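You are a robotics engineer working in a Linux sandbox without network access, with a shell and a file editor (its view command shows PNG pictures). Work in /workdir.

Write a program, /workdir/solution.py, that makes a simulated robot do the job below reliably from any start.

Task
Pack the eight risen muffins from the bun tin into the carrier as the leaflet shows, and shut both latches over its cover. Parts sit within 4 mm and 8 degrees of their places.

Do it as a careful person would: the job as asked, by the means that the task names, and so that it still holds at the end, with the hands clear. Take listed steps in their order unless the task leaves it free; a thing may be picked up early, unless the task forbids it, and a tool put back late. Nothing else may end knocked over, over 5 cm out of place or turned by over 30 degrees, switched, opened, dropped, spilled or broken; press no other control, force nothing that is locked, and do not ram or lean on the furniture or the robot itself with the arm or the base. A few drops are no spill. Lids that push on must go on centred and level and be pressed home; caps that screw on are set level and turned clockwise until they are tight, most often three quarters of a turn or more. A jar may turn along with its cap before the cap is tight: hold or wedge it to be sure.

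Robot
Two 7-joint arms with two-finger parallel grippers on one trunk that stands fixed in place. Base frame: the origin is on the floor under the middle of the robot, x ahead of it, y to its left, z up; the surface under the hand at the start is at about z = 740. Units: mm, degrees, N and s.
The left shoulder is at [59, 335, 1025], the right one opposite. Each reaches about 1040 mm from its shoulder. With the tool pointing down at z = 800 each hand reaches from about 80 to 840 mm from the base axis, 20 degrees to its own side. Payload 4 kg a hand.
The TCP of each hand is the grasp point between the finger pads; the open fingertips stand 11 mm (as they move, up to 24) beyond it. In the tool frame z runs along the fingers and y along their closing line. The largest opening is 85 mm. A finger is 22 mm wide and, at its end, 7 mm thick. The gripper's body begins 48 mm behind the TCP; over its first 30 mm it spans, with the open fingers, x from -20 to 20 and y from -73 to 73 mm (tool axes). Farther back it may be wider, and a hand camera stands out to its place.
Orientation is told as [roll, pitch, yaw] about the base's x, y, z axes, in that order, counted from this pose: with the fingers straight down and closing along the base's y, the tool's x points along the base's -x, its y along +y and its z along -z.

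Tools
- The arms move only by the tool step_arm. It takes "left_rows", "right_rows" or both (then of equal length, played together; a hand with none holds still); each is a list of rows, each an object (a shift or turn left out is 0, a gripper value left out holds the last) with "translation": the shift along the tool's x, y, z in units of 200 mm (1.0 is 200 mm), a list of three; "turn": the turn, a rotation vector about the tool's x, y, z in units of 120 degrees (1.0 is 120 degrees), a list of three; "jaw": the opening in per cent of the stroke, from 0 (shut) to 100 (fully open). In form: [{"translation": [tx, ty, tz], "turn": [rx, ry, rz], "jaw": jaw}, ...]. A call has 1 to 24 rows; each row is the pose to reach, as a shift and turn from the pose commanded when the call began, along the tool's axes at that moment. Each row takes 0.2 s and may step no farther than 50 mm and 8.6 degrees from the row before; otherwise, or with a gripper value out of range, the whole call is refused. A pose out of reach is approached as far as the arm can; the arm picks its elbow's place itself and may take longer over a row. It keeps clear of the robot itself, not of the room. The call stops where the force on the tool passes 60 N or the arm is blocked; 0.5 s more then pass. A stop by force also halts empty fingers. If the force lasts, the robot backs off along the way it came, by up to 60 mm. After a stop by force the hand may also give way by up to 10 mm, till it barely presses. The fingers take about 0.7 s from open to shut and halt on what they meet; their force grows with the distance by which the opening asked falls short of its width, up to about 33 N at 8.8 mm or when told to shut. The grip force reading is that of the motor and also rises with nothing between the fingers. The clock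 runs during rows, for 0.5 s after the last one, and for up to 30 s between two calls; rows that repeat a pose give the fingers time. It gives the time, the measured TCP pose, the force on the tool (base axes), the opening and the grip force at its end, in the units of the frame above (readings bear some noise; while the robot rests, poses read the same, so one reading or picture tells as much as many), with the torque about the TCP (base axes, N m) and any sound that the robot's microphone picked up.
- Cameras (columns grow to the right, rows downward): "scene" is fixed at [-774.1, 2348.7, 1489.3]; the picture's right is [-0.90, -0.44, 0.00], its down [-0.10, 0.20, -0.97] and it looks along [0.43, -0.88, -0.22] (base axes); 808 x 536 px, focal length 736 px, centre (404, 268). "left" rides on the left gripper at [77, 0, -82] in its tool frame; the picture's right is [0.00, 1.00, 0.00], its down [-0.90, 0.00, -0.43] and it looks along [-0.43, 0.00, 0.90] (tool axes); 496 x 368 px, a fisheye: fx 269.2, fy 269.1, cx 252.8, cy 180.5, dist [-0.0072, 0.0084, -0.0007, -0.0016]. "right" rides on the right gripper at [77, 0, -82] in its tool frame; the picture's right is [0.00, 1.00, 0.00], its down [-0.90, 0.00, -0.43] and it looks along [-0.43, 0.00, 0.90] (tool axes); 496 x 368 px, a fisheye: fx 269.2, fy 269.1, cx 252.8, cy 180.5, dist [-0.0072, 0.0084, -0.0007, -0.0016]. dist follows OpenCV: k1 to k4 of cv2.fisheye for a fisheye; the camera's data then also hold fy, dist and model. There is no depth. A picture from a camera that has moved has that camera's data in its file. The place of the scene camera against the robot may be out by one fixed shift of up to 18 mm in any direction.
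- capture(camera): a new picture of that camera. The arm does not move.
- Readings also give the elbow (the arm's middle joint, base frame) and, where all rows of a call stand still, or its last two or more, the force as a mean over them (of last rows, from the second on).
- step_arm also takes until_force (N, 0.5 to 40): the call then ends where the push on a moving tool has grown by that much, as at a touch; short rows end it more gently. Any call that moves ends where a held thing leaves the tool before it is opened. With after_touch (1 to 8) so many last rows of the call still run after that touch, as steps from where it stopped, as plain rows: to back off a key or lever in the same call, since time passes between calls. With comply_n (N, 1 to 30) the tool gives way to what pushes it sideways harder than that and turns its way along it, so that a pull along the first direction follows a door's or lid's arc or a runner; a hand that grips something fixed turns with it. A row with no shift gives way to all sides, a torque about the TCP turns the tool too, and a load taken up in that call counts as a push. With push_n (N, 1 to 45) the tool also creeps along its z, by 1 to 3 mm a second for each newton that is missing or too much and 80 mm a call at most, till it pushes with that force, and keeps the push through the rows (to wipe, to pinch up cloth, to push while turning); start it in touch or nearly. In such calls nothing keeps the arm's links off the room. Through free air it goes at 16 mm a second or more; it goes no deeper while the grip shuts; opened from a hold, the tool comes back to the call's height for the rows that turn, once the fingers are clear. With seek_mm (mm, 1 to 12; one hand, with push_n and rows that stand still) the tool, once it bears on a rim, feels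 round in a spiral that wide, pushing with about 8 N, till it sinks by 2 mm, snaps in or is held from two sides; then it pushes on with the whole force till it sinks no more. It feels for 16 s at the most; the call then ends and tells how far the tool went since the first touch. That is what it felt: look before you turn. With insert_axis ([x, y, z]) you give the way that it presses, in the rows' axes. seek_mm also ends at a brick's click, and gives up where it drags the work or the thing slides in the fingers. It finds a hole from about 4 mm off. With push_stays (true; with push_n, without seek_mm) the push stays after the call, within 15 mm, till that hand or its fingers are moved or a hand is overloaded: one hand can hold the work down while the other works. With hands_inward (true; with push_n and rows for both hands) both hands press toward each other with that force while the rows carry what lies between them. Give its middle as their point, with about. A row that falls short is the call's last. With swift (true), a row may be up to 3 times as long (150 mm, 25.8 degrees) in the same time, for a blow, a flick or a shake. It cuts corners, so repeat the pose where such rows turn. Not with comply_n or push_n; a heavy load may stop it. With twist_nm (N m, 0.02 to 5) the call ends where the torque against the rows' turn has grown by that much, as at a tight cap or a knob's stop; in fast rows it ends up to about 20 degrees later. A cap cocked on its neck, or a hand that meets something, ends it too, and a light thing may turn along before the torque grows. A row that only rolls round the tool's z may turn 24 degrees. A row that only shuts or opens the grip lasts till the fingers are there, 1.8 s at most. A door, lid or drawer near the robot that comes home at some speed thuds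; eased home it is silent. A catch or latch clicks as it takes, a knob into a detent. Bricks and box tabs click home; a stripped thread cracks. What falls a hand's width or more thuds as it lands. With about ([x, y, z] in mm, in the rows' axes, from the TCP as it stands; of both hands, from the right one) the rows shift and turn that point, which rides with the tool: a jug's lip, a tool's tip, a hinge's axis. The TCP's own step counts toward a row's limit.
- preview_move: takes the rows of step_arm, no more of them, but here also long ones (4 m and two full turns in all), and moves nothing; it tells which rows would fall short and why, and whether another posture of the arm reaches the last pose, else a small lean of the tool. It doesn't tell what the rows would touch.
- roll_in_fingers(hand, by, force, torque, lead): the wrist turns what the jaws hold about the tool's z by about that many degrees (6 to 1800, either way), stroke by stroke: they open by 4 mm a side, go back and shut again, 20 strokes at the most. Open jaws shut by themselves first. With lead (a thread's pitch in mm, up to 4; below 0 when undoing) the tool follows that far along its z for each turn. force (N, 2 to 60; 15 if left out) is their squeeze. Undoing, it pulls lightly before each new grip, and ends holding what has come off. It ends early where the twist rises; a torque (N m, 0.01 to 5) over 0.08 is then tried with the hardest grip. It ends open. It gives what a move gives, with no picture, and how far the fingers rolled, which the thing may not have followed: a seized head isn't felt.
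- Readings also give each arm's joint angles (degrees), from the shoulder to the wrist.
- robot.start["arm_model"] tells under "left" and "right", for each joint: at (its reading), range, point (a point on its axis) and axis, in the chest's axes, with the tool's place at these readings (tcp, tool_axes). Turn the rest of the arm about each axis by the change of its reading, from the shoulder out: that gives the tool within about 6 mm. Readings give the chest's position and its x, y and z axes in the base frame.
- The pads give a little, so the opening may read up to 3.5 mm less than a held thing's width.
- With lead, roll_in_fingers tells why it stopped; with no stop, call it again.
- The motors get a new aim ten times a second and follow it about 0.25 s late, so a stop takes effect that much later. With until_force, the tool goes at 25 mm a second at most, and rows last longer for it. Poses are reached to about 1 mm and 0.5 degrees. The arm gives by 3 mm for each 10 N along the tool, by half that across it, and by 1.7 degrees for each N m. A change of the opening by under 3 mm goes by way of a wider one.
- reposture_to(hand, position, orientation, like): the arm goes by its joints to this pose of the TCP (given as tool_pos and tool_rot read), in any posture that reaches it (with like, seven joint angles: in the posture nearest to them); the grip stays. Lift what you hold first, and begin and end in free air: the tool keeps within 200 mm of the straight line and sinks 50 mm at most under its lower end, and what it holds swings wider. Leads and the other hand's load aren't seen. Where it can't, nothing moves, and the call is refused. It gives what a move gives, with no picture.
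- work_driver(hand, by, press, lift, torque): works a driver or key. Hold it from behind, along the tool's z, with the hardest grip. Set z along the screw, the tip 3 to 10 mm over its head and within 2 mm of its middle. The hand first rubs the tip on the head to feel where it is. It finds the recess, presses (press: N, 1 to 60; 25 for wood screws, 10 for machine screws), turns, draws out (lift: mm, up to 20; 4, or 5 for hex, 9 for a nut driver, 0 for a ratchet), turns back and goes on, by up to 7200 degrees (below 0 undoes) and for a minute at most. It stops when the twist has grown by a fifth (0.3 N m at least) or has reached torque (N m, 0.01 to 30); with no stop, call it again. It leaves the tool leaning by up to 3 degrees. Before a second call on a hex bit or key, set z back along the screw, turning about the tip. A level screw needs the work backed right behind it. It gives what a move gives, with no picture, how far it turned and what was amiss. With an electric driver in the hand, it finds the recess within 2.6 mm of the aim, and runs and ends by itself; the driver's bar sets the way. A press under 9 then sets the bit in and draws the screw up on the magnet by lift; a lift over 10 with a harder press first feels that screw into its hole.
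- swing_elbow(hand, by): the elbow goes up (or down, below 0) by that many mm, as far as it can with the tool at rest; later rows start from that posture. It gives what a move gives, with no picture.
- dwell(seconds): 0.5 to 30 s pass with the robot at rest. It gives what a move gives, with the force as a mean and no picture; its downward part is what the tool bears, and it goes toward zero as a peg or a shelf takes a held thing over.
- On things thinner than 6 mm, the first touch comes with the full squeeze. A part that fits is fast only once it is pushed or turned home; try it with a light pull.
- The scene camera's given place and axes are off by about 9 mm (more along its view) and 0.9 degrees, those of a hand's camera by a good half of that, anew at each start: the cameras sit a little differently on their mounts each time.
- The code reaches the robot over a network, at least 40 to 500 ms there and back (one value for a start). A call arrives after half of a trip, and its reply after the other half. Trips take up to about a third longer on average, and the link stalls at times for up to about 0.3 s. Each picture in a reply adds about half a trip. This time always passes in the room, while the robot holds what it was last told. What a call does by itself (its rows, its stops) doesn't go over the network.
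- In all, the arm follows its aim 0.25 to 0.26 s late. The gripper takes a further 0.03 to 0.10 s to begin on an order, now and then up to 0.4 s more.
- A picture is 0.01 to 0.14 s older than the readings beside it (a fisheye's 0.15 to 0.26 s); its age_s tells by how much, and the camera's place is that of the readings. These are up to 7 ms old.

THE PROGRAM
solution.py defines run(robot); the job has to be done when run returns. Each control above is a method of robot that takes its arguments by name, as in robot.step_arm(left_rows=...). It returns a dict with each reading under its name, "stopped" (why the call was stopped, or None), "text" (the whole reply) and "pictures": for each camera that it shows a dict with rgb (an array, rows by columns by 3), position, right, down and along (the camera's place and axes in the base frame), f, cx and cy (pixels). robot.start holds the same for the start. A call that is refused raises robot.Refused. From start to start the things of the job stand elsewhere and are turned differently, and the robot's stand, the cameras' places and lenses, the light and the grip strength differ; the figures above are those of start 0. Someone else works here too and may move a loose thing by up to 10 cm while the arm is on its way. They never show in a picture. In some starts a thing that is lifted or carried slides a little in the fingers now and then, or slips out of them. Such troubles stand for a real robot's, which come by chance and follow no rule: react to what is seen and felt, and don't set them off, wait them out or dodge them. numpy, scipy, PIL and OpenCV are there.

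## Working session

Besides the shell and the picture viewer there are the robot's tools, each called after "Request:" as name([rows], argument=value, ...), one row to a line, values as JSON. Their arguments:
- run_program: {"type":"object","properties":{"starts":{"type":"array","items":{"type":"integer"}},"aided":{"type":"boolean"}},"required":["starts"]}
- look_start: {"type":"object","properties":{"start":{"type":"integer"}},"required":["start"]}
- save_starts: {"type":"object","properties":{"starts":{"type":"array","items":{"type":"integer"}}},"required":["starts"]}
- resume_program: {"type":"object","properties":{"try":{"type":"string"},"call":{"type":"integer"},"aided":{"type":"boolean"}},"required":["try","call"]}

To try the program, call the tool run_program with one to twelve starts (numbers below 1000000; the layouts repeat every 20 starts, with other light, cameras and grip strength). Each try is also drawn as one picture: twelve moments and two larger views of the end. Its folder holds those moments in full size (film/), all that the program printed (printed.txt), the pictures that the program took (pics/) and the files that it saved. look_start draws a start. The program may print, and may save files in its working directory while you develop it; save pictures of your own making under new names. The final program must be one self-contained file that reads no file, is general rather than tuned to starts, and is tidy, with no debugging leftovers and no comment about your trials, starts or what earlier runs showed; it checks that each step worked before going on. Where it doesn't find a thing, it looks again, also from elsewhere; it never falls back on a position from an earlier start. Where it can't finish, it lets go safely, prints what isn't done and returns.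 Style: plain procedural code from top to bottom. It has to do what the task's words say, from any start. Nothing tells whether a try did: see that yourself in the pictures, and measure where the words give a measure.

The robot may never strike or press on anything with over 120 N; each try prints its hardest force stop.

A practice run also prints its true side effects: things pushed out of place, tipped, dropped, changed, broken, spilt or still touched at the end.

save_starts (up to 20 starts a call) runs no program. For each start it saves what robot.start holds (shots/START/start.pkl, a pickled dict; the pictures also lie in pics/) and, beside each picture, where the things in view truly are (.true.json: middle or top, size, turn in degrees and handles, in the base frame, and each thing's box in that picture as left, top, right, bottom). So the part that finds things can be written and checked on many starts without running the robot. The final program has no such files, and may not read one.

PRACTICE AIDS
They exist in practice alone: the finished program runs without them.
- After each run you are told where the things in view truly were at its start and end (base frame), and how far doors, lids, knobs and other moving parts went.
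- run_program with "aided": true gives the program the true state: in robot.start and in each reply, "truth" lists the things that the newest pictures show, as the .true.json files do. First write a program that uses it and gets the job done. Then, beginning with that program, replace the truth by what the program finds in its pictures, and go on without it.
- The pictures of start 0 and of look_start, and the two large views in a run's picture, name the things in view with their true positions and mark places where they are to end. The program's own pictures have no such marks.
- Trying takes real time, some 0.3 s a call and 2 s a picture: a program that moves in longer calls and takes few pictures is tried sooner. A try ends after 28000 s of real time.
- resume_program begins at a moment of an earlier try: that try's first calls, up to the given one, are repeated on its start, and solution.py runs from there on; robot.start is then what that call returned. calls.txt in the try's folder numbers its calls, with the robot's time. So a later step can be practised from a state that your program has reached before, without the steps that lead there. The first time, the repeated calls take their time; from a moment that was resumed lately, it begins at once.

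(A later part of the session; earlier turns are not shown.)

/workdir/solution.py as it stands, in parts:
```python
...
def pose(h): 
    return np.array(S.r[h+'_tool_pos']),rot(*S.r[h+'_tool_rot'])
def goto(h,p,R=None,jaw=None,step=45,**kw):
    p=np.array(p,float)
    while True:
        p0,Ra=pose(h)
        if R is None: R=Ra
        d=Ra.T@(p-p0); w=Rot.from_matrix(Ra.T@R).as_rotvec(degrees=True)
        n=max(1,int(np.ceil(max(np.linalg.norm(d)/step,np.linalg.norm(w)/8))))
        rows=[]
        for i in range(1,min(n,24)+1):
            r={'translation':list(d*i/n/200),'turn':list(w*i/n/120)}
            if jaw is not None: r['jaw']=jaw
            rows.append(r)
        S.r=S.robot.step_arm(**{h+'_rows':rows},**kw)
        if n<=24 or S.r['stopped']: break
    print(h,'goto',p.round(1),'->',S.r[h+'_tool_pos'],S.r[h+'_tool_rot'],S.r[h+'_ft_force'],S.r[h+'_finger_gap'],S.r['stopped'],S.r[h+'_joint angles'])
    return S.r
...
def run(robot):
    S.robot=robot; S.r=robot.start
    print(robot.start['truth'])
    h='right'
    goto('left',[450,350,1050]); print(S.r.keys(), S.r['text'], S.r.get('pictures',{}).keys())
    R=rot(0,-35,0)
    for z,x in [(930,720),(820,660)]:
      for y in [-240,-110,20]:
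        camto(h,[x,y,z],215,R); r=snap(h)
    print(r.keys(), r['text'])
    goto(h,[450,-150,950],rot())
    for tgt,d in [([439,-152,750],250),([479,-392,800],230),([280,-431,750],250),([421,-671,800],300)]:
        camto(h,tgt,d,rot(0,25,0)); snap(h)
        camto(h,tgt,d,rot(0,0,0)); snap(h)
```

View /workdir/v/a.png

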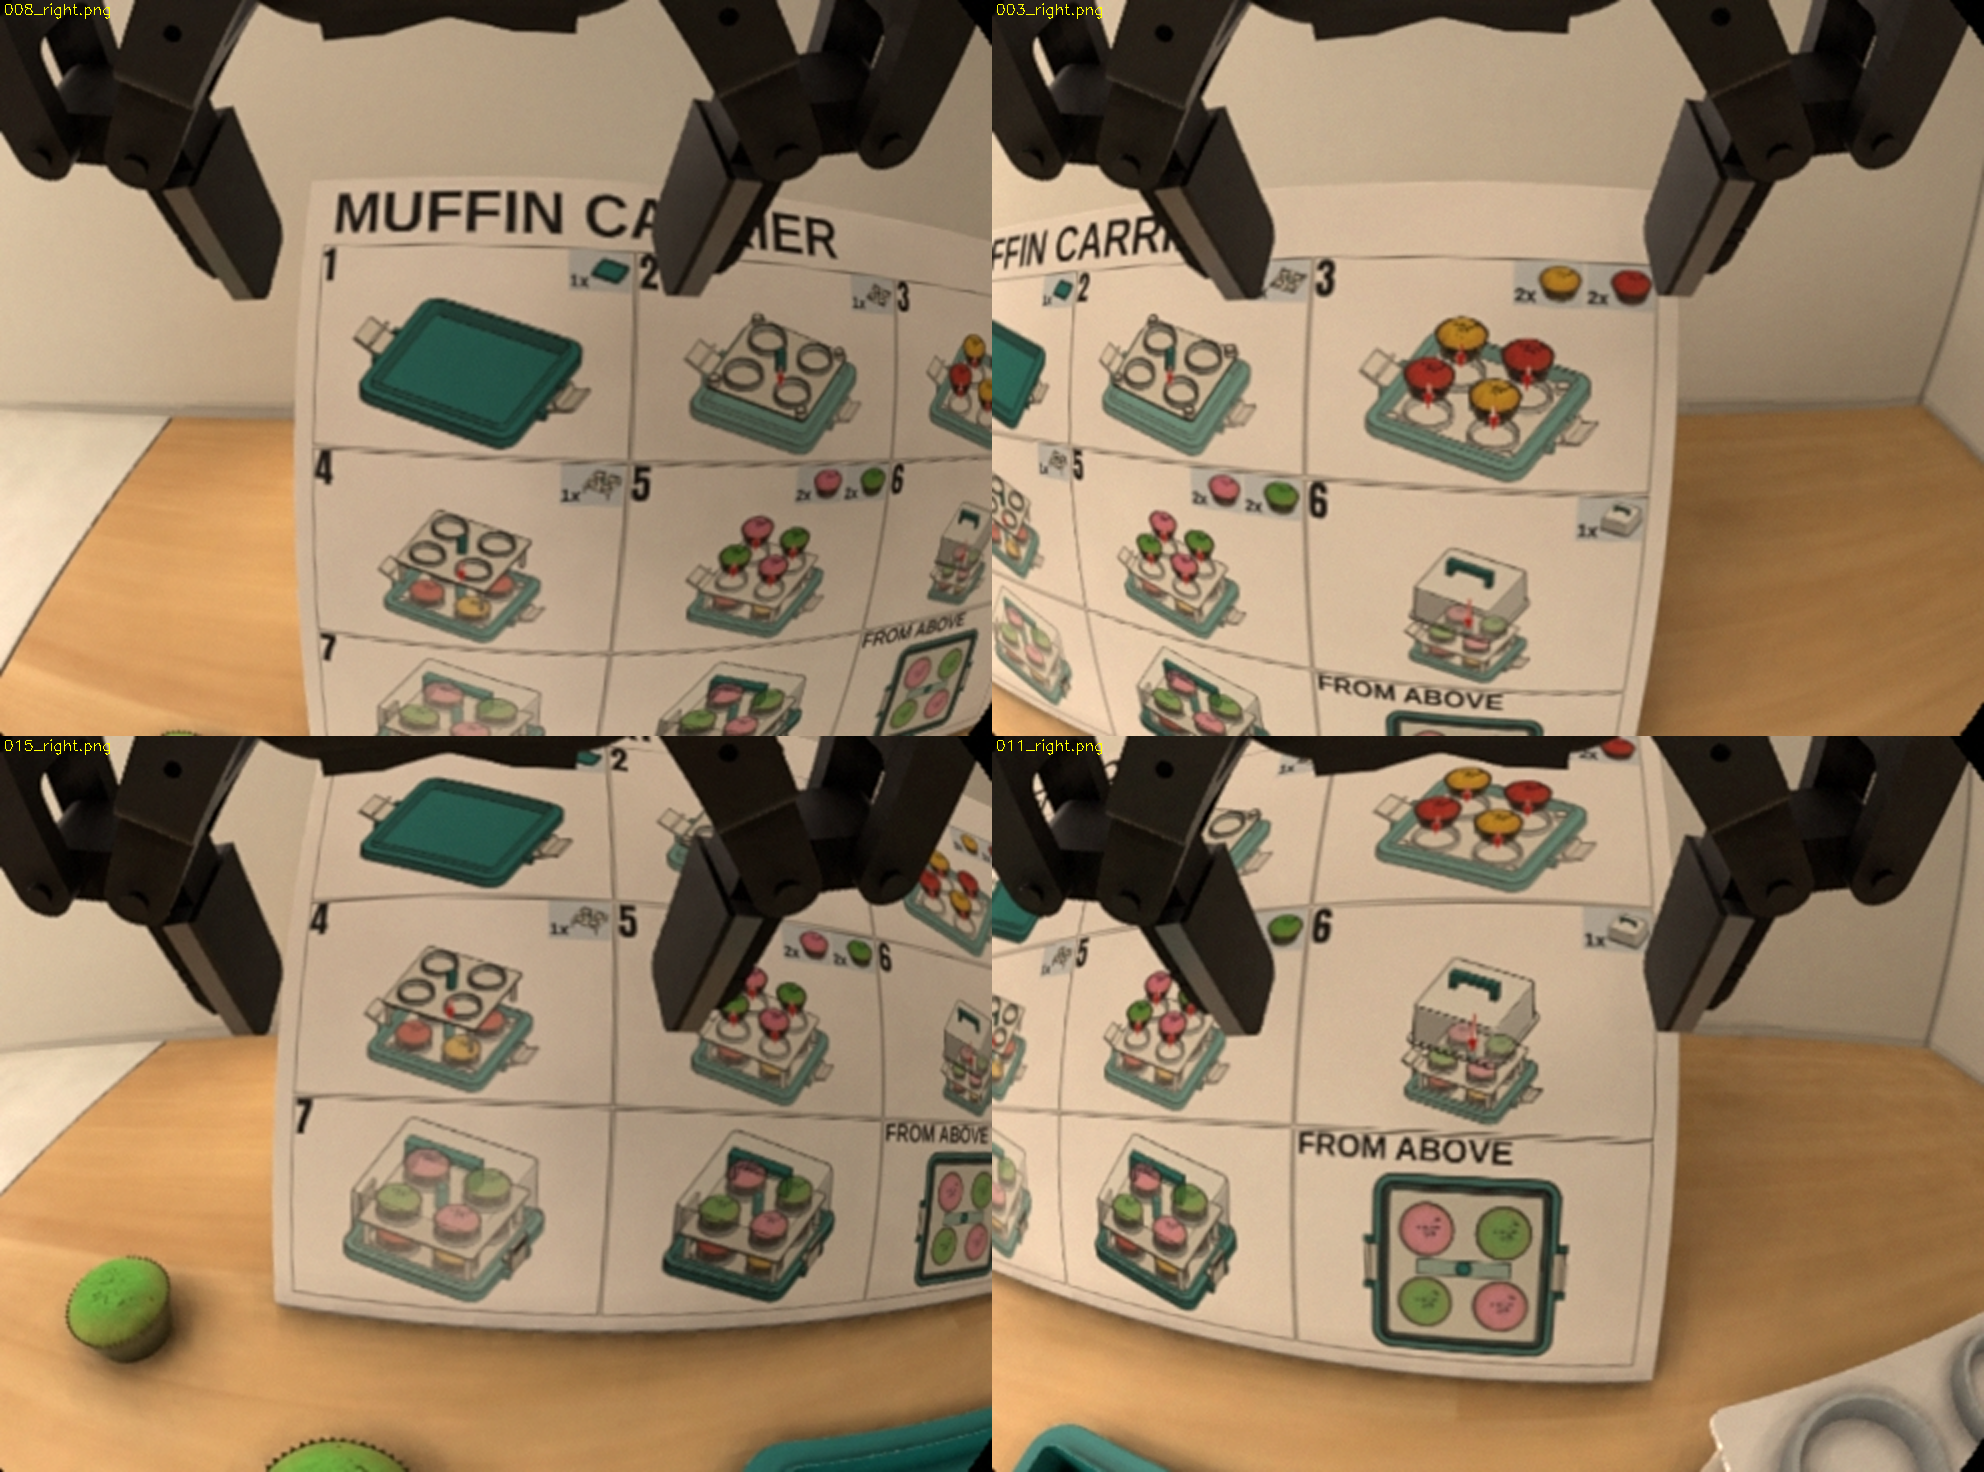

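View /workdir/v/b.png

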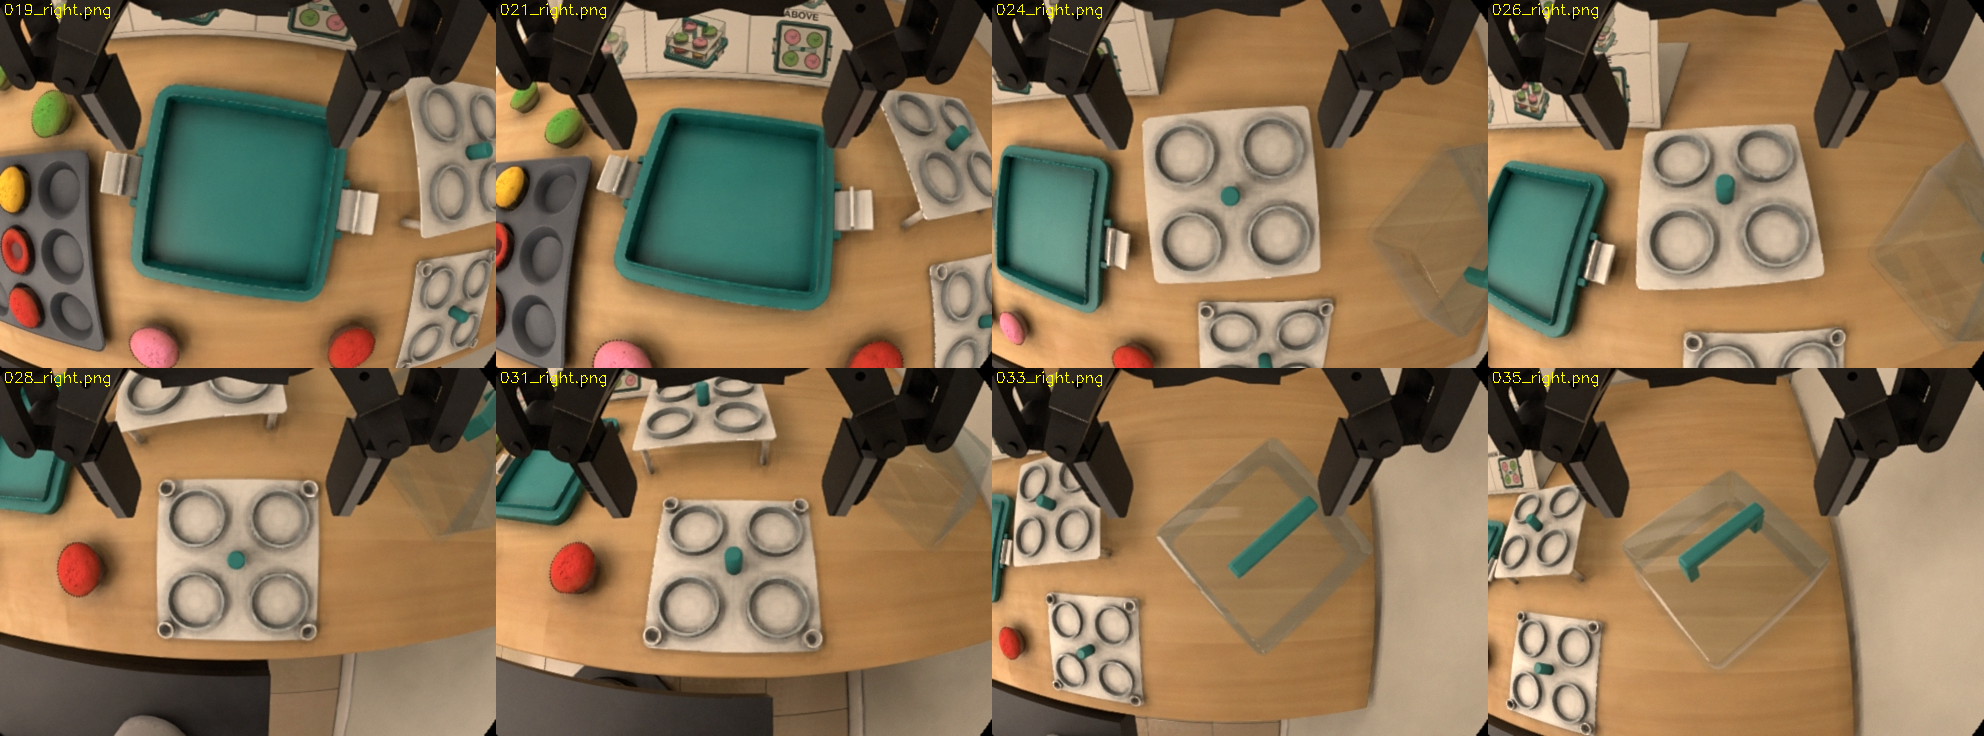

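```bash
cd /workdir; cat > lib0.py <<'E'
import numpy as np, cv2, json, pickle, time
from scipy.spatial.transform import Rotation as Rot
R0=np.diag([-1.,1,-1])
def rot(roll=0,pitch=0,yaw=0):
    return Rot.from_euler('xyz',[roll,pitch,yaw],degrees=True).as_matrix()@R0
class S: pass
S.cmd={}; S.shots=[]
def pose(h): 
    return np.array(S.r[h+'_tool_pos']),rot(*S.r[h+'_tool_rot'])
def init(robot):
    S.robot=robot; S.r=robot.start
    for h in('left','right'): S.cmd[h]=pose(h)
def rep(h,tag=''):
    p,R=pose(h); pc,Rc=S.cmd[h]
    print(h,tag,'t',S.r['time_s'],'at',S.r[h+'_tool_pos'],S.r[h+'_tool_rot'],'err',(p-pc).round(1),Rot.from_matrix(R@Rc.T).as_rotvec(degrees=True).round(1),'F',S.r[h+'_ft_force'],S.r[h+'_torque'],'gap',S.r[h+'_finger_gap'],S.r[h+'_gripper_force'],S.r['stopped'],S.r[h+'_joint angles'],[ (k,v) for k,v in S.r.items() if 'sound' in k or 'hear' in k])
def goto(h,p,R=None,jaw=None,step=45,hold=0,**kw):
    p=np.array(p,float)
    while True:
        p0,Ra=S.cmd[h]
        if R is None: R=Ra
        d=Ra.T@(p-p0); w=Rot.from_matrix(Ra.T@R).as_rotvec(degrees=True)
        n=max(1,int(np.ceil(max(np.linalg.norm(d)/step,np.linalg.norm(w)/8))))
        rows=[]
        m=min(n,24)
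        for i in list(range(1,m+1))+[m]*min(hold,24-m):
            r={'translation':list(d*i/n/200),'turn':list(w*i/n/120)}
            if jaw is not None: r['jaw']=jaw
            rows.append(r)
        S.r=S.robot.step_arm(**{h+'_rows':rows},**kw)
        S.cmd[h]=(p0+Ra@d*m/n,Ra@Rot.from_rotvec(w*m/n,degrees=True).as_matrix())
        if n<=24 or S.r['stopped']: break
    rep(h,'goto')
    if S.r['stopped'] or np.linalg.norm(pose(h)[0]-S.cmd[h][0])>8: S.cmd[h]=pose(h); print('  RESYNC', [l for l in S.r['text'].split('\n') if not l.startswith(('left_','right_','chest','time'))])
    return S.r
def snap(h):
    r=S.robot.capture(camera=h)
    S.shots.append(dict(h=h,pic=r['pictures'][h],pose=pose(h),truth=r.get('truth'),gap=S.r[h+'_finger_gap']))
    pickle.dump(S.shots,open('shots.pkl','wb'))
    return r
def camto(h,target,dist,R,**kw):
    al=R@np.array([-0.43,0,0.903]); c=np.array(target)-al*dist
    goto(h,c-R@np.array([77,0,-82.]),R,**kw)
def T(name,r=None):
    return [t for t in (r or S.robot.start)['truth'] if name in t['name']]
E
cat lib0.py > solution.py; cat >> solution.py <<'E'
def run(robot):
    init(robot)
    h='right'
    goto('left',[450,350,1050]); 
    for p in [(450,-150,950),(550,-300,950),(350,-350,900),(351,-350,900),(352,-350,900),(352,-352,900)]:
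        goto(h,p,rot())
        S.r=robot.dwell(seconds=1); rep(h,'dwell')
        S.r=robot.dwell(seconds=1); rep(h,'dwell')
    print(robot.preview_move(right_rows=[{'translation':[-2,0,0]}]))
    goto(h,[620,-480,900],rot(0,0,0))
    for j in [100,70,62,40,15,0]:
        goto(h,[620,-520,775],jaw=j,hold=4)
        goto(h,[620,-520,745],until_force=3,step=2)
        print(S.r['text'] if j==100 else '')
        goto(h,[620,-520,775])
    goto(h,[620,-520,900],jaw=100)
    for tgt,d in [([280,-431,750],210),([479,-392,790],200),([439,-152,750],230)]:
      for yaw in [0,60,120,180,120]:
        camto(h,tgt,d,rot(0,10,yaw),hold=3); snap(h)
E
```

```text
(no output)
```

Request:
run_program(starts=[0], aided=true)

```text
start 0: the program ran to its end; ended at 109 s after 70 calls; force stops 0; side effects: none; picture: runs/004_start0/film.png
truly, at the start (base frame, mm): carrier base middle [439.0, -152.0, 751.0], turned 81.0 degrees; flat deck middle [280.0, -431.0, 756.0], turned -91.0 degrees; legged deck middle [479.0, -392.0, 779.0], turned -86.0 degrees; small red muffin middle [297.0, 115.0, 759.0], turned -35.0 degrees; small yellow muffin middle [247.0, 286.0, 756.0], turned 131.0 degrees; small red muffin middle [271.0, -271.0, 756.0], turned 150.0 degrees; small yellow muffin middle [443.0, 115.0, 759.0], turned 106.0 degrees; small green muffin middle [604.0, 178.0, 756.0], turned -168.0 degrees; small pink muffin middle [277.0, -62.0, 756.0], turned -160.0 degrees; small green muffin middle [527.0, 59.0, 756.0], turned -77.0 degrees; small pink muffin middle [455.0, 277.0, 756.0], turned 122.0 degrees; carrier cover middle [421.0, -671.0, 801.0], turned 131.0 degrees; sunken muffin middle [370.0, 115.0, 755.0], turned 12.0 degrees; bun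 tin middle [370.0, 115.0, 748.0], turned -90.0 degrees; carrier left latch middle [421.0, -265.0, 755.0], turned to 65.0 degrees (shut 0.0, open 65.0); carrier leaflet middle [705.0, -110.0, 873.0], turned -95.0 degrees
truly, at the end (base frame, mm): carrier base middle [439.0, -152.0, 751.0], turned 81.0 degrees; flat deck middle [280.0, -431.0, 756.0], turned -91.0 degrees; legged deck middle [479.0, -392.0, 779.0], turned -86.0 degrees; small red muffin middle [297.0, 115.0, 759.0], turned -35.0 degrees; small yellow muffin middle [247.0, 286.0, 756.0], turned 131.0 degrees; small red muffin middle [271.0, -271.0, 756.0], turned 150.0 degrees; small yellow muffin middle [443.0, 115.0, 759.0], turned 106.0 degrees; small green muffin middle [604.0, 178.0, 756.0], turned -168.0 degrees; small pink muffin middle [277.0, -62.0, 756.0], turned -160.0 degrees; small green muffin middle [527.0, 59.0, 756.0], turned -77.0 degrees; small pink muffin middle [455.0, 277.0, 756.0], turned 122.0 degrees; carrier cover middle [421.0, -671.0, 801.0], turned 131.0 degrees; carrier right latch middle [458.0, -39.0, 755.0], turned to 65.0 degrees (shut 0.0, open 65.0); carrier left latch middle [421.0, -265.0, 755.0], turned to 65.0 degrees (shut 0.0, open 65.0); carrier leaflet middle [734.0, -103.0, 873.0], turned -89.0 degrees; sunken muffin middle [370.0, 115.0, 755.0], turned 12.0 degrees
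truly, parts that move: carrier left latch turns from 0 (shut) to 65 (open) degrees: 65 at the start, 65 to 65 on the way, 65 at the end; carrier right latch turns from 0 (shut) to 65 (open) degrees: 65 at the start, 65 to 65 on the way, 65 at the end
.1, 175.8] []
right goto t 84.0 at [480.4, -491.8, 888.1] [-0.4, 9.8, -28.1] err [ -6.9 -99.8  -0.6] [ -0.4  -0.1 -28. ] F [-0.4, 0.5, -0.1] [-0.03, 0.0, 0.0] gap 85.1 0.0 None [-58.5, 69.6, -90.8, 87.3, 61.5, 97.3, 122.0] []
  RESYNC ["right joints allow a turn about the tool's z of: [360.0, -60.0]"]
right goto t 88.1 at [480.5, -384.3, 889.3] [-0.4, 9.5, 58.6] err [-2.6  0.5  0.6] [ 0.2 -0.6 -1.3] F [0.1, -0.4, -0.1] [-0.06, -0.02, -0.02] gap 85.1 0.1 None [-39.5, 81.4, -109.5, 99.1, 77.6, 117.2, 175.6] []
right goto t 89.3 at [480.3, -383.4, 889.3] [-0.4, 9.5, 58.6] err [5.4 1.4 0.6] [  0.5  -0.4 -61.3] F [-0.1, 0.4, 0.2] [0.02, 0.01, -0.02] gap 85.1 0.2 None [-39.5, 81.4, -109.5, 99.2, 77.5, 117.1, 175.4] []
right goto t 90.6 at [478.7, -382.9, 889.0] [-0.9, 9.8, 59.1] err [8.  9.1 0.3] [   0.7   -0.8 -120.7] F [0.0, 0.1, 0.5] [-0.01, -0.01, -0.01] gap 85.1 0.0 None [-39.3, 81.2, -109.4, 99.8, 77.6, 117.1, 175.3] []
  RESYNC ['right hand out of reach, approached as far as the arm can: row 1 (row 1: joint 6, 7 at its end (1 is at the shoulder); short by 1.0 mm and 7.0 degrees)', "right joints allow a turn about the tool's z of: [360.0, 0.0]"]
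right goto t 91.9 at [478.1, -382.0, 889.1] [-0.9, 9.8, 59.6] err [3.2 2.8 0.4] [  0.2  -0.9 -60.2] F [0.0, 0.3, 0.5] [0.01, 0.04, 0.0] gap 85.1 0.0 None [-39.3, 81.2, -109.4, 100.0, 77.6, 117.1, 175.5] []
right goto t 96.7 at [664.6, -237.7, 880.6] [0.5, 9.4, -60.3] err [225.3 -85.7   3. ] [  0.1  -0.8 -60.4] F [0.1, 0.5, -0.5] [0.03, -0.02, 0.02] gap 85.1 0.0 None [-18.5, 70.8, -78.6, 55.0, 58.6, 90.6, 84.4] []
  RESYNC ["right joints allow a turn about the tool's z of: [300.0, -90.0]"]
right goto t 101.6 at [437.5, -148.5, 877.7] [0.2, 10.0, 60.0] err [-1.6  3.3  0.1] [ 0.1  0.2 -0. ] F [-0.7, 0.3, 0.2] [-0.01, 0.0, -0.04] gap 85.1 0.2 None [-10.8, 71.2, -93.9, 96.0, 66.2, 100.7, 153.4] []
right goto t 103.8 at [438.0, -149.3, 876.8] [-0.1, 10.0, 92.6] err [-0.9  2.5 -0.8] [  0.   -0.1 -27.4] F [-0.2, 0.6, -0.3] [0.0, 0.0, 0.02] gap 85.1 0.1 None [-6.6, 83.0, -109.2, 100.7, 78.4, 117.3, 175.4] []
right goto t 105.0 at [436.8, -150.1, 877.1] [-0.2, 10.1, 93.0] err [-1.9  1.9 -0.5] [  0.1  -0.2 -87. ] F [0.4, 0.3, 0.1] [0.05, 0.0, -0.02] gap 85.1 0.0 None [-6.6, 82.9, -109.2, 101.0, 78.3, 117.3, 175.6] []
right goto t 108.3 at [436.7, -149.6, 877.4] [-0.3, 10.0, 33.2] err [-2.2  2.2 -0.2] [ -0.1  -0.3 -86.7] F [-0.6, 0.1, -0.3] [0.0, -0.03, -0.01] gap 85.1 0.1 None [-13.1, 69.4, -91.3, 94.8, 62.1, 96.3, 131.1] []
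```

```bash
cd /workdir; cat runs/004*/printed.txt | cut -c1-330; ls runs/004*
```

```text
left goto t 1.6 at [451.1, 353.0, 1049.9] [-0.1, 0.0, 0.1] err [ 1.1  3.  -0.1] [-0.1 -0.   0.1] F [0.0, 0.5, -0.1] [0.01, 0.03, -0.01] gap 85.3 0.1 None [-30.6, 15.0, -34.9, 91.4, 8.7, 76.4, 174.5] []
right goto t 3.2 at [448.3, -151.7, 947.8] [-0.1, 0.0, 0.0] err [-1.7 -1.7 -2.2] [-0.1 -0.   0. ] F [-0.3, 0.3, -0.4] [-0.05, 0.01, 0.01] gap 85.2 0.0 None [-13.4, 34.4, -59.6, 97.1, 31.9, 67.4, 125.2] []
right dwell t 4.9 at [448.9, -151.7, 948.4] [0.0, -0.1, 0.0] err [-1.1 -1.7 -1.6] [ 0.  -0.1  0. ] F [0.2, -0.2, 0.9] [0.01, 0.01, -0.02] gap 85.2 0.1 None [-13.6, 34.3, -59.8, 97.1, 31.9, 67.4, 125.4] []
right dwell t 6.6 at [448.9, -151.7, 948.3] [0.0, -0.1, 0.0] err [-1.1 -1.7 -1.7] [ 0.  -0.1  0. ] F [-0.7, -0.5, -0.5] [0.0, 0.03, 0.02] gap 85.2 0.1 None [-13.6, 34.3, -59.8, 97.1, 31.9, 67.4, 125.4] []
right goto t 8.3 at [547.4, -301.8, 949.4] [0.3, 0.0, 0.0] err [-2.6 -1.8 -0.6] [ 0.3 -0.   0. ] F [-0.5, 0.3, 0.2] [-0.04, -0.02, 0.0] gap 85.2 0.1 None [-29.1, 41.4, -58.0, 84.8, 35.5, 73.5, 147.5] []
right dwell t 10.0 at [547.3, -301.7, 949.2] [0.0, -0.1, 0.0] err [-2.7 -1.7 -0.8] [ 0.  -0.1  0. ] F [0.1, -0.9, -0.6] [-0.02, -0.03, -0.02] gap 85.2 0.2 None [-29.0, 41.3, -57.9, 85.0, 35.7, 73.4, 147.3] []
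right dwell t 11.7 at [547.3, -301.7, 949.2] [0.0, -0.1, 0.0] err [-2.7 -1.7 -0.8] [ 0.  -0.1  0. ] F [-0.5, 0.5, 0.2] [0.0, 0.0, -0.04] gap 85.2 0.1 None [-29.0, 41.3, -57.9, 85.0, 35.7, 73.4, 147.3] []
right goto t 13.6 at [347.2, -350.0, 899.6] [0.0, -0.2, 0.0] err [-2.8  0.  -0.4] [ 0.  -0.2  0. ] F [0.9, 0.1, -0.5] [0.03, 0.04, 0.01] gap 85.2 0.0 None [-58.5, 25.0, -70.5, 125.6, 31.4, 49.8, 148.4] []
right dwell t 15.3 at [347.6, -349.8, 899.6] [0.0, -0.1, 0.0] err [-2.4  0.2 -0.4] [ 0.  -0.1  0. ] F [-0.6, 0.4, 0.8] [0.01, -0.01, 0.01] gap 85.2 0.0 None [-58.3, 25.1, -70.3, 125.5, 31.4, 50.0, 148.4] []
right dwell t 17.0 at [347.6, -349.8, 899.6] [0.0, -0.1, 0.0] err [-2.4  0.2 -0.4] [ 0.  -0.1  0. ] F [0.3, 0.6, -0.2] [-0.02, -0.02, -0.01] gap 85.2 0.1 None [-58.3, 25.1, -70.3, 125.5, 31.4, 50.0, 148.4] []
right goto t 18.0 at [349.4, -348.9, 899.6] [0.0, -0.1, 0.0] err [-1.6  1.1 -0.4] [ 0.  -0.1  0. ] F [0.2, 0.1, -0.8] [0.0, 0.02, -0.01] gap 85.2 0.0 None [-57.7, 25.3, -70.1, 125.2, 31.6, 50.2, 148.2] []
right dwell t 19.7 at [349.3, -349.0, 899.5] [0.0, -0.1, 0.0] err [-1.7  1.  -0.5] [ 0.  -0.1  0. ] F [-0.3, 0.0, -0.3] [-0.02, 0.01, -0.02] gap 85.2 0.0 None [-57.8, 25.3, -70.1, 125.2, 31.5, 50.1, 148.2] []
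right dwell t 21.4 at [349.3, -349.0, 899.5] [0.0, -0.1, 0.0] err [-1.7  1.  -0.5] [ 0.  -0.1  0. ] F [0.6, 0.2, -0.2] [0.0, 0.01, 0.02] gap 85.2 0.0 None [-57.8, 25.3, -70.1, 125.2, 31.5, 50.1, 148.2] []
right goto t 22.3 at [350.9, -349.8, 899.8] [0.0, -0.1, 0.0] err [-1.1  0.2 -0.2] [ 0.  -0.1  0. ] F [1.0, -0.5, -0.2] [-0.04, -0.02, 0.01] gap 85.2 0.1 None [-57.7, 25.5, -69.9, 124.9, 31.7, 50.3, 148.2] []
right dwell t 24.1 at [350.8, -349.8, 899.7] [0.0, -0.1, 0.0] err [-1.2  0.2 -0.3] [ 0.  -0.1  0. ] F [-0.1, 0.3, 0.3] [-0.01, 0.02, 0.0] gap 85.2 0.0 None [-57.7, 25.5, -69.9, 124.9, 31.7, 50.3, 148.2] []
right dwell t 25.8 at [350.8, -349.8, 899.7] [0.0, -0.1, 0.0] err [-1.2  0.2 -0.3] [ 0.  -0.1  0. ] F [0.5, -0.5, -0.6] [0.05, -0.02, 0.0] gap 85.2 0.0 None [-57.7, 25.5, -69.9, 124.9, 31.7, 50.3, 148.2] []
right goto t 26.7 at [351.8, -351.7, 900.9] [0.0, -0.1, 0.0] err [-0.2  0.3  0.9] [ 0.  -0.1  0. ] F [0.1, -0.1, 0.3] [0.0, 0.03, 0.0] gap 85.2 0.0 None [-58.1, 25.5, -70.1, 124.7, 31.6, 50.6, 148.6] []
right dwell t 28.4 at [351.7, -351.5, 900.8] [0.0, -0.1, 0.0] err [-0.3  0.5  0.8] [ 0.  -0.1  0. ] F [-0.1, 0.1, -1.1] [-0.03, -0.01, 0.01] gap 85.2 0.1 None [-58.1, 25.5, -70.1, 124.7, 31.6, 50.5, 148.6] []
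right dwell t 30.1 at [351.7, -351.5, 900.8] [0.0, -0.1, 0.0] err [-0.3  0.5  0.8] [ 0.  -0.1  0. ] F [-0.5, 0.2, -0.3] [-0.05, 0.01, -0.04] gap 85.2 0.0 None [-58.1, 25.5, -70.1, 124.7, 31.6, 50.5, 148.6] []
{'stopped': None, 'text': 'every row is in reach', 'every row is in reach': '', 'truth': [{'name': 'carrier base', 'centre': [439.0, -152.0, 751.0], 'size': [208.0, 190.0, 23.0], 'yaw': 81.0, 'tilt': 0, 'foot_top_z': [740.0, 763.0]}, {'name': 'flat deck', 'centre': [280.0, -431.0, 756.0], 'size': [156.0, 156.0, 32.0], 'yaw': -91
right goto t 32.5 at [620.3, -482.9, 899.1] [0.2, 0.2, 0.0] err [ 0.3 -2.9 -0.9] [ 0.2  0.2 -0. ] F [-0.9, -0.3, -0.9] [-0.03, 0.0, -0.03] gap 85.2 0.1 None [-38.7, 54.5, -54.0, 67.3, 42.2, 77.5, 168.9] []
right goto t 34.6 at [620.7, -520.3, 773.5] [0.0, -0.1, 0.0] err [ 0.7 -0.3 -1.5] [ 0.  -0.1  0. ] F [-0.2, 0.1, 0.1] [-0.04, 0.0, 0.03] gap 85.2 0.2 None [-40.6, 64.0, -48.5, 71.7, 48.1, 64.6, 168.8] []
right goto t 38.1 at [619.7, -518.6, 750.9] [0.0, 0.0, 0.0] err [-0.3  1.4  5.9] [0. 0. 0.] F [-0.4, -0.3, -0.8] [0.02, -0.01, 0.0] gap 85.2 0.1 stopped in row 14 (right hand): the force on the tool changed by as much as was asked; the commanded pose now lies on the row's line, as far along as the tool got [-40.3, 65.7, -47.3, 7
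  RESYNC ["right joints allow a turn about the tool's z of: [360.0, -10.0]", "stopped in row 14 (right hand): the force on the tool changed by as much as was asked; the commanded pose now lies on the row's line, as far along as the tool got"]
time_s: 38.1
left_tool_pos: [451.3, 353.0, 1049.9]
left_tool_rot: [0.0, 0.0, 0.0]
left_ft_force: [-0.5, 0.9, 0.4]
left_torque: [-0.02, 0.0, 0.02]
left_finger_gap: 85.3
left_gripper_force: 0.1
left_joint angles: [-30.5, 15.0, -34.9, 91.3, 8.8, 76.4, 174.4]
left_elbow: [148.7, 388.0, 1433.2]
right_tool_pos: [619.7, -518.6, 750.9]
right_tool_rot: [0.0, 0.0, 0.0]
right_ft_force: [-0.4, -0.3, -0.8]
right_torque: [0.02, -0.01, 0.0]
right_finger_gap: 85.2
right_gripper_force: 0.1
right_joint angles: [-40.3, 65.7, -47.3, 72.5, 49.2, 62.2, 167.9]
right_elbow: [346.0, -582.6, 1201.7]
right joints allow a turn about the tool's z of: [360.0, -10.0]
chest position: [0.1, 0.0, 1024.9]
chest axes: [[1.0, 0.0, 0.0], [0.0, 1.0, 0.0], [0.0, 0.0, 1.0]]
stopped in row 14 (right hand): the force on the tool changed by as much as was asked; the commanded pose now lies on the row's line, as far along as the tool got
right goto t 39.1 at [621.3, -520.8, 774.0] [0.0, -0.1, 0.0] err [ 1.3 -0.8 -1. ] [ 0.  -0.1  0. ] F [0.3, 0.1, -0.6] [0.04, -0.04, 0.01] gap 85.2 0.0 None [-40.5, 63.9, -48.3, 71.5, 47.9, 64.6, 169.0] []
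right goto t 41.0 at [621.4, -520.8, 774.3] [0.0, -0.1, 0.0] err [ 1.4 -0.8 -0.7] [ 0.  -0.1  0. ] F [0.3, 0.7, -0.1] [-0.01, -0.01, 0.04] gap 59.1 0.0 None [-40.5, 63.9, -48.3, 71.4, 47.8, 64.6, 169.1] []
right goto t 43.7 at [620.1, -521.7, 759.2] [0.0, -0.1, 0.0] err [ 0.1 -1.7 14.2] [ 0.  -0.1  0. ] F [0.0, 0.2, -0.6] [0.0, 0.04, -0.02] gap 59.1 0.7 stopped in row 10 (right hand): the force on the tool changed by as much as was asked; the commanded pose now lies on the row's line, as far along as the tool got [-40.5, 65.0, -47
  RESYNC ["right joints allow a turn about the tool's z of: [360.0, -10.0]", "stopped in row 10 (right hand): the force on the tool changed by as much as was asked; the commanded pose now lies on the row's line, as far along as the tool got"]

right goto t 44.6 at [620.8, -519.4, 773.2] [0.0, -0.1, 0.0] err [ 0.8  0.6 -1.8] [0. 0. 0.] F [-0.1, 0.3, 0.6] [-0.02, 0.01, 0.01] gap 59.1 0.1 None [-40.4, 63.8, -48.1, 71.8, 47.8, 64.3, 168.9] []
right goto t 46.5 at [621.0, -519.5, 773.4] [0.0, -0.1, 0.0] err [ 1.   0.5 -1.6] [0. 0. 0.] F [-1.6, -0.3, 0.1] [0.01, 0.03, -0.02] gap 53.3 0.1 None [-40.4, 63.8, -48.1, 71.8, 47.8, 64.3, 168.9] []
right goto t 49.1 at [619.7, -518.7, 760.3] [0.0, -0.1, 0.0] err [-0.3  1.3 15.3] [0. 0. 0.] F [-0.1, -1.1, 1.2] [-0.01, -0.03, -0.02] gap 53.3 0.2 stopped in row 9 (right hand): the force on the tool changed by as much as was asked; the commanded pose now lies on the row's line, as far along as the tool got [-40.3, 64.8, -47.4,
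  RESYNC ["right joints allow a turn about the tool's z of: [360.0, -10.0]", "stopped in row 9 (right hand): the force on the tool changed by as much as was asked; the commanded pose now lies on the row's line, as far along as the tool got"]

right goto t 50.0 at [618.8, -520.1, 773.7] [0.0, -0.1, 0.0] err [-1.2 -0.1 -1.3] [0. 0. 0.] F [-0.4, 0.1, -0.1] [0.03, 0.02, 0.02] gap 53.3 0.0 None [-40.7, 63.6, -47.9, 72.3, 47.7, 64.0, 168.9] []
right goto t 52.0 at [618.5, -520.6, 774.4] [0.0, -0.1, 0.0] err [-1.5 -0.6 -0.6] [0. 0. 0.] F [0.2, 0.0, 0.2] [-0.02, -0.01, -0.01] gap 34.2 0.0 None [-40.7, 63.5, -48.0, 72.3, 47.6, 64.0, 168.9] []
right goto t 54.4 at [620.7, -519.9, 763.1] [0.0, -0.1, 0.0] err [ 0.7  0.1 18.1] [0. 0. 0.] F [0.7, -0.5, 0.9] [-0.01, 0.01, 0.0] gap 34.2 0.0 stopped in row 8 (right hand): the force on the tool changed by as much as was asked; the commanded pose now lies on the row's line, as far along as the tool got [-40.3, 64.6, -47.4, 72.
  RESYNC ["right joints allow a turn about the tool's z of: [360.0, -10.0]", "stopped in row 8 (right hand): the force on the tool changed by as much as was asked; the commanded pose now lies on the row's line, as far along as the tool got"]

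right goto t 55.3 at [620.2, -520.6, 775.2] [0.0, -0.2, 0.1] err [ 0.2 -0.6  0.2] [ 0.  -0.1  0.1] F [-0.3, 0.0, -0.2] [0.03, 0.0, 0.01] gap 34.2 0.0 None [-40.5, 63.6, -47.9, 71.9, 47.4, 64.2, 169.2] []
right goto t 57.2 at [620.4, -520.6, 775.3] [0.0, -0.2, 0.0] err [ 0.4 -0.6  0.3] [ 0.  -0.1  0. ] F [0.3, -0.4, 0.7] [-0.02, 0.0, 0.04] gap 13.1 0.0 None [-40.5, 63.6, -47.9, 71.8, 47.4, 64.2, 169.2] []
right goto t 59.5 at [619.5, -519.7, 764.3] [0.0, -0.1, 0.0] err [-0.5  0.3 19.3] [0. 0. 0.] F [-0.8, -0.4, 0.7] [-0.01, 0.01, 0.02] gap 13.1 0.1 stopped in row 8 (right hand): the force on the tool changed by as much as was asked; the commanded pose now lies on the row's line, as far along as the tool got [-40.4, 64.3, -47.3, 7
  RESYNC ["right joints allow a turn about the tool's z of: [360.0, -10.0]", "stopped in row 8 (right hand): the force on the tool changed by as much as was asked; the commanded pose now lies on the row's line, as far along as the tool got"]

right goto t 60.4 at [620.7, -520.3, 775.0] [0.1, -0.2, 0.1] err [ 0.7 -0.3  0. ] [ 0.1 -0.1  0.1] F [0.6, -0.2, 0.5] [0.0, -0.01, 0.0] gap 13.1 0.0 None [-40.5, 63.6, -47.7, 71.8, 47.3, 64.1, 169.2] []
right goto t 62.3 at [620.3, -520.3, 774.7] [0.0, -0.2, 0.1] err [ 0.3 -0.3 -0.3] [ 0.  -0.1  0.1] F [-0.7, 0.6, 0.5] [0.01, -0.02, -0.04] gap 0.0 24.5 None [-40.5, 63.5, -47.7, 72.0, 47.3, 64.1, 169.2] []
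right goto t 64.6 at [619.6, -520.4, 763.9] [0.0, -0.1, 0.0] err [-0.4 -0.4 18.9] [0. 0. 0.] F [-0.9, 0.3, 0.4] [0.01, -0.04, 0.01] gap 0.0 24.5 stopped in row 8 (right hand): the force on the tool changed by as much as was asked; the commanded pose now lies on the row's line, as far along as the tool got [-40.4, 64.3, -47.2, 72
  RESYNC ["right joints allow a turn about the tool's z of: [360.0, -10.0]", "stopped in row 8 (right hand): the force on the tool changed by as much as was asked; the commanded pose now lies on the row's line, as far along as the tool got"]

right goto t 65.5 at [619.1, -520.2, 774.7] [0.0, -0.2, 0.1] err [-0.9 -0.2 -0.3] [ 0.  -0.1  0.1] F [-0.5, -0.5, 0.1] [0.0, 0.0, -0.03] gap 0.0 24.9 None [-40.6, 63.4, -47.6, 72.3, 47.3, 63.8, 169.1] []
right goto t 67.6 at [618.9, -519.3, 900.1] [0.2, -0.1, -0.1] err [-1.1  0.7  0.1] [ 0.2 -0.  -0.1] F [0.4, 0.5, 0.7] [-0.03, 0.0, 0.02] gap 85.1 0.0 None [-40.7, 54.6, -51.6, 64.9, 40.6, 77.6, 174.0] []
right goto t 71.3 at [287.8, -430.9, 860.0] [0.2, 9.9, 0.0] err [2.2 0.1 1.7] [ 0.2 -0.1 -0. ] F [-0.1, -1.1, 0.2] [0.01, 0.0, 0.04] gap 85.1 0.1 None [-65.0, 30.9, -61.0, 127.7, 35.3, 53.0, 159.8] []
right goto t 74.5 at [284.2, -426.5, 858.0] [-0.2, 10.0, 60.0] err [ 1.4 -0.3 -0.3] [-0.1 -0.2  0. ] F [0.0, -0.2, 0.9] [0.0, 0.01, -0.01] gap 85.1 0.0 None [-66.1, 55.9, -94.9, 134.9, 60.8, 79.8, 175.1] []
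right goto t 76.6 at [280.5, -425.8, 857.6] [0.1, 10.2, 90.4] err [ 3.3  0.4 -0.7] [ -0.2   0.  -29.6] F [0.0, -0.3, 0.1] [-0.01, 0.02, 0.04] gap 85.1 0.0 None [-51.7, 85.5, -124.1, 140.1, 58.9, 117.5, 175.5] []
right goto t 77.8 at [279.6, -424.2, 857.5] [0.1, 10.2, 91.4] err [ 5.2  6.8 -0.8] [ -0.2  -0.1 -88.6] F [0.4, 0.7, 0.5] [-0.01, 0.03, 0.01] gap 85.1 0.0 None [-51.3, 85.3, -124.2, 140.4, 58.7, 117.3, 175.8] []
  RESYNC ['right hand out of reach, approached as far as the arm can: row 1 (row 1: joint 6, 7 at its end (1 is at the shoulder); short by 2.0 mm and 7.0 degrees)', "right joints allow a turn about the tool's z of: [360.0, 0.0]"]
right goto t 79.1 at [279.0, -423.8, 856.9] [-0.3, 10.0, 91.8] err [ 1.8  2.4 -1.4] [  0.1  -0.3 -28.1] F [-0.5, -0.3, -0.4] [0.03, 0.01, -0.01] gap 85.1 0.0 None [-51.4, 85.3, -124.7, 141.0, 58.6, 117.1, 175.8] []
right goto t 84.0 at [480.4, -491.8, 888.1] [-0.4, 9.8, -28.1] err [ -6.9 -99.8  -0.6] [ -0.4  -0.1 -28. ] F [-0.4, 0.5, -0.1] [-0.03, 0.0, 0.0] gap 85.1 0.0 None [-58.5, 69.6, -90.8, 87.3, 61.5, 97.3, 122.0] []
  RESYNC ["right joints allow a turn about the tool's z of: [360.0, -60.0]"]
right goto t 88.1 at [480.5, -384.3, 889.3] [-0.4, 9.5, 58.6] err [-2.6  0.5  0.6] [ 0.2 -0.6 -1.3] F [0.1, -0.4, -0.1] [-0.06, -0.02, -0.02] gap 85.1 0.1 None [-39.5, 81.4, -109.5, 99.1, 77.6, 117.2, 175.6] []
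right goto t 89.3 at [480.3, -383.4, 889.3] [-0.4, 9.5, 58.6] err [5.4 1.4 0.6] [  0.5  -0.4 -61.3] F [-0.1, 0.4, 0.2] [0.02, 0.01, -0.02] gap 85.1 0.2 None [-39.5, 81.4, -109.5, 99.2, 77.5, 117.1, 175.4] []
right goto t 90.6 at [478.7, -382.9, 889.0] [-0.9, 9.8, 59.1] err [8.  9.1 0.3] [   0.7   -0.8 -120.7] F [0.0, 0.1, 0.5] [-0.01, -0.01, -0.01] gap 85.1 0.0 None [-39.3, 81.2, -109.4, 99.8, 77.6, 117.1, 175.3] []
  RESYNC ['right hand out of reach, approached as far as the arm can: row 1 (row 1: joint 6, 7 at its end (1 is at the shoulder); short by 1.0 mm and 7.0 degrees)', "right joints allow a turn about the tool's z of: [360.0, 0.0]"]
right goto t 91.9 at [478.1, -382.0, 889.1] [-0.9, 9.8, 59.6] err [3.2 2.8 0.4] [  0.2  -0.9 -60.2] F [0.0, 0.3, 0.5] [0.01, 0.04, 0.0] gap 85.1 0.0 None [-39.3, 81.2, -109.4, 100.0, 77.6, 117.1, 175.5] []
right goto t 96.7 at [664.6, -237.7, 880.6] [0.5, 9.4, -60.3] err [225.3 -85.7   3. ] [  0.1  -0.8 -60.4] F [0.1, 0.5, -0.5] [0.03, -0.02, 0.02] gap 85.1 0.0 None [-18.5, 70.8, -78.6, 55.0, 58.6, 90.6, 84.4] []
  RESYNC ["right joints allow a turn about the tool's z of: [300.0, -90.0]"]
right goto t 101.6 at [437.5, -148.5, 877.7] [0.2, 10.0, 60.0] err [-1.6  3.3  0.1] [ 0.1  0.2 -0. ] F [-0.7, 0.3, 0.2] [-0.01, 0.0, -0.04] gap 85.1 0.2 None [-10.8, 71.2, -93.9, 96.0, 66.2, 100.7, 153.4] []
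right goto t 103.8 at [438.0, -149.3, 876.8] [-0.1, 10.0, 92.6] err [-0.9  2.5 -0.8] [  0.   -0.1 -27.4] F [-0.2, 0.6, -0.3] [0.0, 0.0, 0.02] gap 85.1 0.1 None [-6.6, 83.0, -109.2, 100.7, 78.4, 117.3, 175.4] []
right goto t 105.0 at [436.8, -150.1, 877.1] [-0.2, 10.1, 93.0] err [-1.9  1.9 -0.5] [  0.1  -0.2 -87. ] F [0.4, 0.3, 0.1] [0.05, 0.0, -0.02] gap 85.1 0.0 None [-6.6, 82.9, -109.2, 101.0, 78.3, 117.3, 175.6] []
right goto t 108.3 at [436.7, -149.6, 877.4] [-0.3, 10.0, 33.2] err [-2.2  2.2 -0.2] [ -0.1  -0.3 -86.7] F [-0.6, 0.1, -0.3] [0.0, -0.03, -0.01] gap 85.1 0.1 None [-13.1, 69.4, -91.3, 94.8, 62.1, 96.3, 131.1] []
calls.txt
film
film.png
pics
printed.txt
shots.pkl
solution.py
```

```bash
cd /workdir; cat > lib0.py <<'E'
import numpy as np, cv2, json, pickle, time
from scipy.spatial.transform import Rotation as Rot
R0=np.diag([-1.,1,-1])
def rot(roll=0,pitch=0,yaw=0):
    return Rot.from_euler('xyz',[roll,pitch,yaw],degrees=True).as_matrix()@R0
class S: pass
S.cmd={}; S.shots=[]; S.eul={}
def pose(h): 
    return np.array(S.r[h+'_tool_pos']),rot(*S.r[h+'_tool_rot'])
def sync(h):
    S.cmd[h]=pose(h); e=np.array(S.r[h+'_tool_rot'])
    ref=S.eul[h][2] if h in S.eul else (-130 if h=='right' else 130)
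    e[2]+=360*round((ref-e[2])/360); S.eul[h]=e
def init(robot):
    S.robot=robot; S.r=robot.start
    for h in('left','right'): sync(h)
def rep(h,tag=''):
    p,R=pose(h); pc,Rc=S.cmd[h]
    extra=[l for l in S.r['text'].split('\n') if not l.startswith(('left_','right_','chest','time','right joints','left joints'))]
    print(h[0],tag,S.r['time_s'],'at',S.r[h+'_tool_pos'],S.r[h+'_tool_rot'],'err',(p-pc).round(1),'F',S.r[h+'_ft_force'],S.r[h+'_torque'],'gap',S.r[h+'_finger_gap'],S.r[h+'_gripper_force'],'j7',S.r[h+'_joint angles'][6],[e[:90] for e in extra] or '')
def goto(h,p,e=None,jaw=None,step=45,hold=0,**kw):
    p=np.array(p,float); ps=S.cmd[h][0]; es=S.eul[h]; e=es if e is None else np.array(e,float)
    n=max(1,int(np.ceil(max(np.linalg.norm(p-ps)/step,np.abs(e-es).sum()/8))))
    way=[(ps+(p-ps)*i/n,es+(e-es)*i/n) for i in list(range(1,n+1))+[n]*hold]
    while way:
        part,way=way[:24],way[24:]
        p0,Ra=S.cmd[h]; rows=[]
        for q,f in part:
            r={'translation':list(Ra.T@(q-p0)/200),'turn':list(Rot.from_matrix(Ra.T@rot(*f)).as_rotvec(degrees=True)/120)}
            if jaw is not None: r['jaw']=jaw
            rows.append(r)
        S.r=S.robot.step_arm(**{h+'_rows':rows},**kw)
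        S.cmd[h]=(q,rot(*f)); S.eul[h]=f
        rep(h,'goto')
        if S.r['stopped'] or 'out of reach' in S.r['text']: sync(h); print('  RESYNC'); break
    return S.r
def snap(h):
    r=S.robot.capture(camera=h)
    S.shots.append(dict(h=h,pic=r['pictures'][h],pose=pose(h),truth=r.get('truth'),gap=S.r[h+'_finger_gap']))
    pickle.dump(S.shots,open('shots.pkl','wb'))
    return r
def camto(h,target,dist,e,**kw):
    R=rot(*e)
    al=R@np.array([-0.43,0,0.903]); c=np.array(target)-al*dist
    goto(h,c-R@np.array([77,0,-82.]),e,**kw)
def T(name,r=None):
    return [t for t in (r or S.robot.start)['truth'] if name in t['name']]
E
cat lib0.py > solution.py; cat >> solution.py <<'E'
def run(robot):
    init(robot)
    h='right'
    goto('left',[450,300,1050],[0,0,30]); 
    goto(h,[450,-200,950],[0,0,-60])
    for k in range(4):
        for dz in [-20,-22,-24,-26,-26,0]:
            goto(h,[450,-200,950+dz])
    for dx in [0.3,0.6,0.9,1.2,1.5,1.2,0.9,0.6,0.3,0]: goto(h,[450+dx,-200,950])
    for tgt,d in [([280,-431,750],190),([479,-392,790],180),([439,-152,750],220)]:
      for yaw in [-10,-80,-150,-220]:
        camto(h,tgt,d,(0,10,yaw),hold=3); snap(h)
      goto(h,S.cmd[h][0]+[0,0,80])
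    goto(h,[400,-250,950],[0,0,-10])
    for tgt,d,e in [([421,-265,752],150,(0,0,-9)),([421,-265,752],170,(0,-45,-9)),([479,-392,770],260,(0,-45,-9))]:
        camto(h,np.array(tgt)+[0,0,100],d,e); camto(h,tgt,d,e,hold=3); snap(h); goto(h,S.cmd[h][0]+[0,0,100])
    goto(h,[400,-500,1000],[0,0,-60])
    for yaw in [-60,-130,-200]:
        camto(h,[421,-671,830],230,(0,0,yaw),hold=3); snap(h)
E
```

```text
(no output)
```

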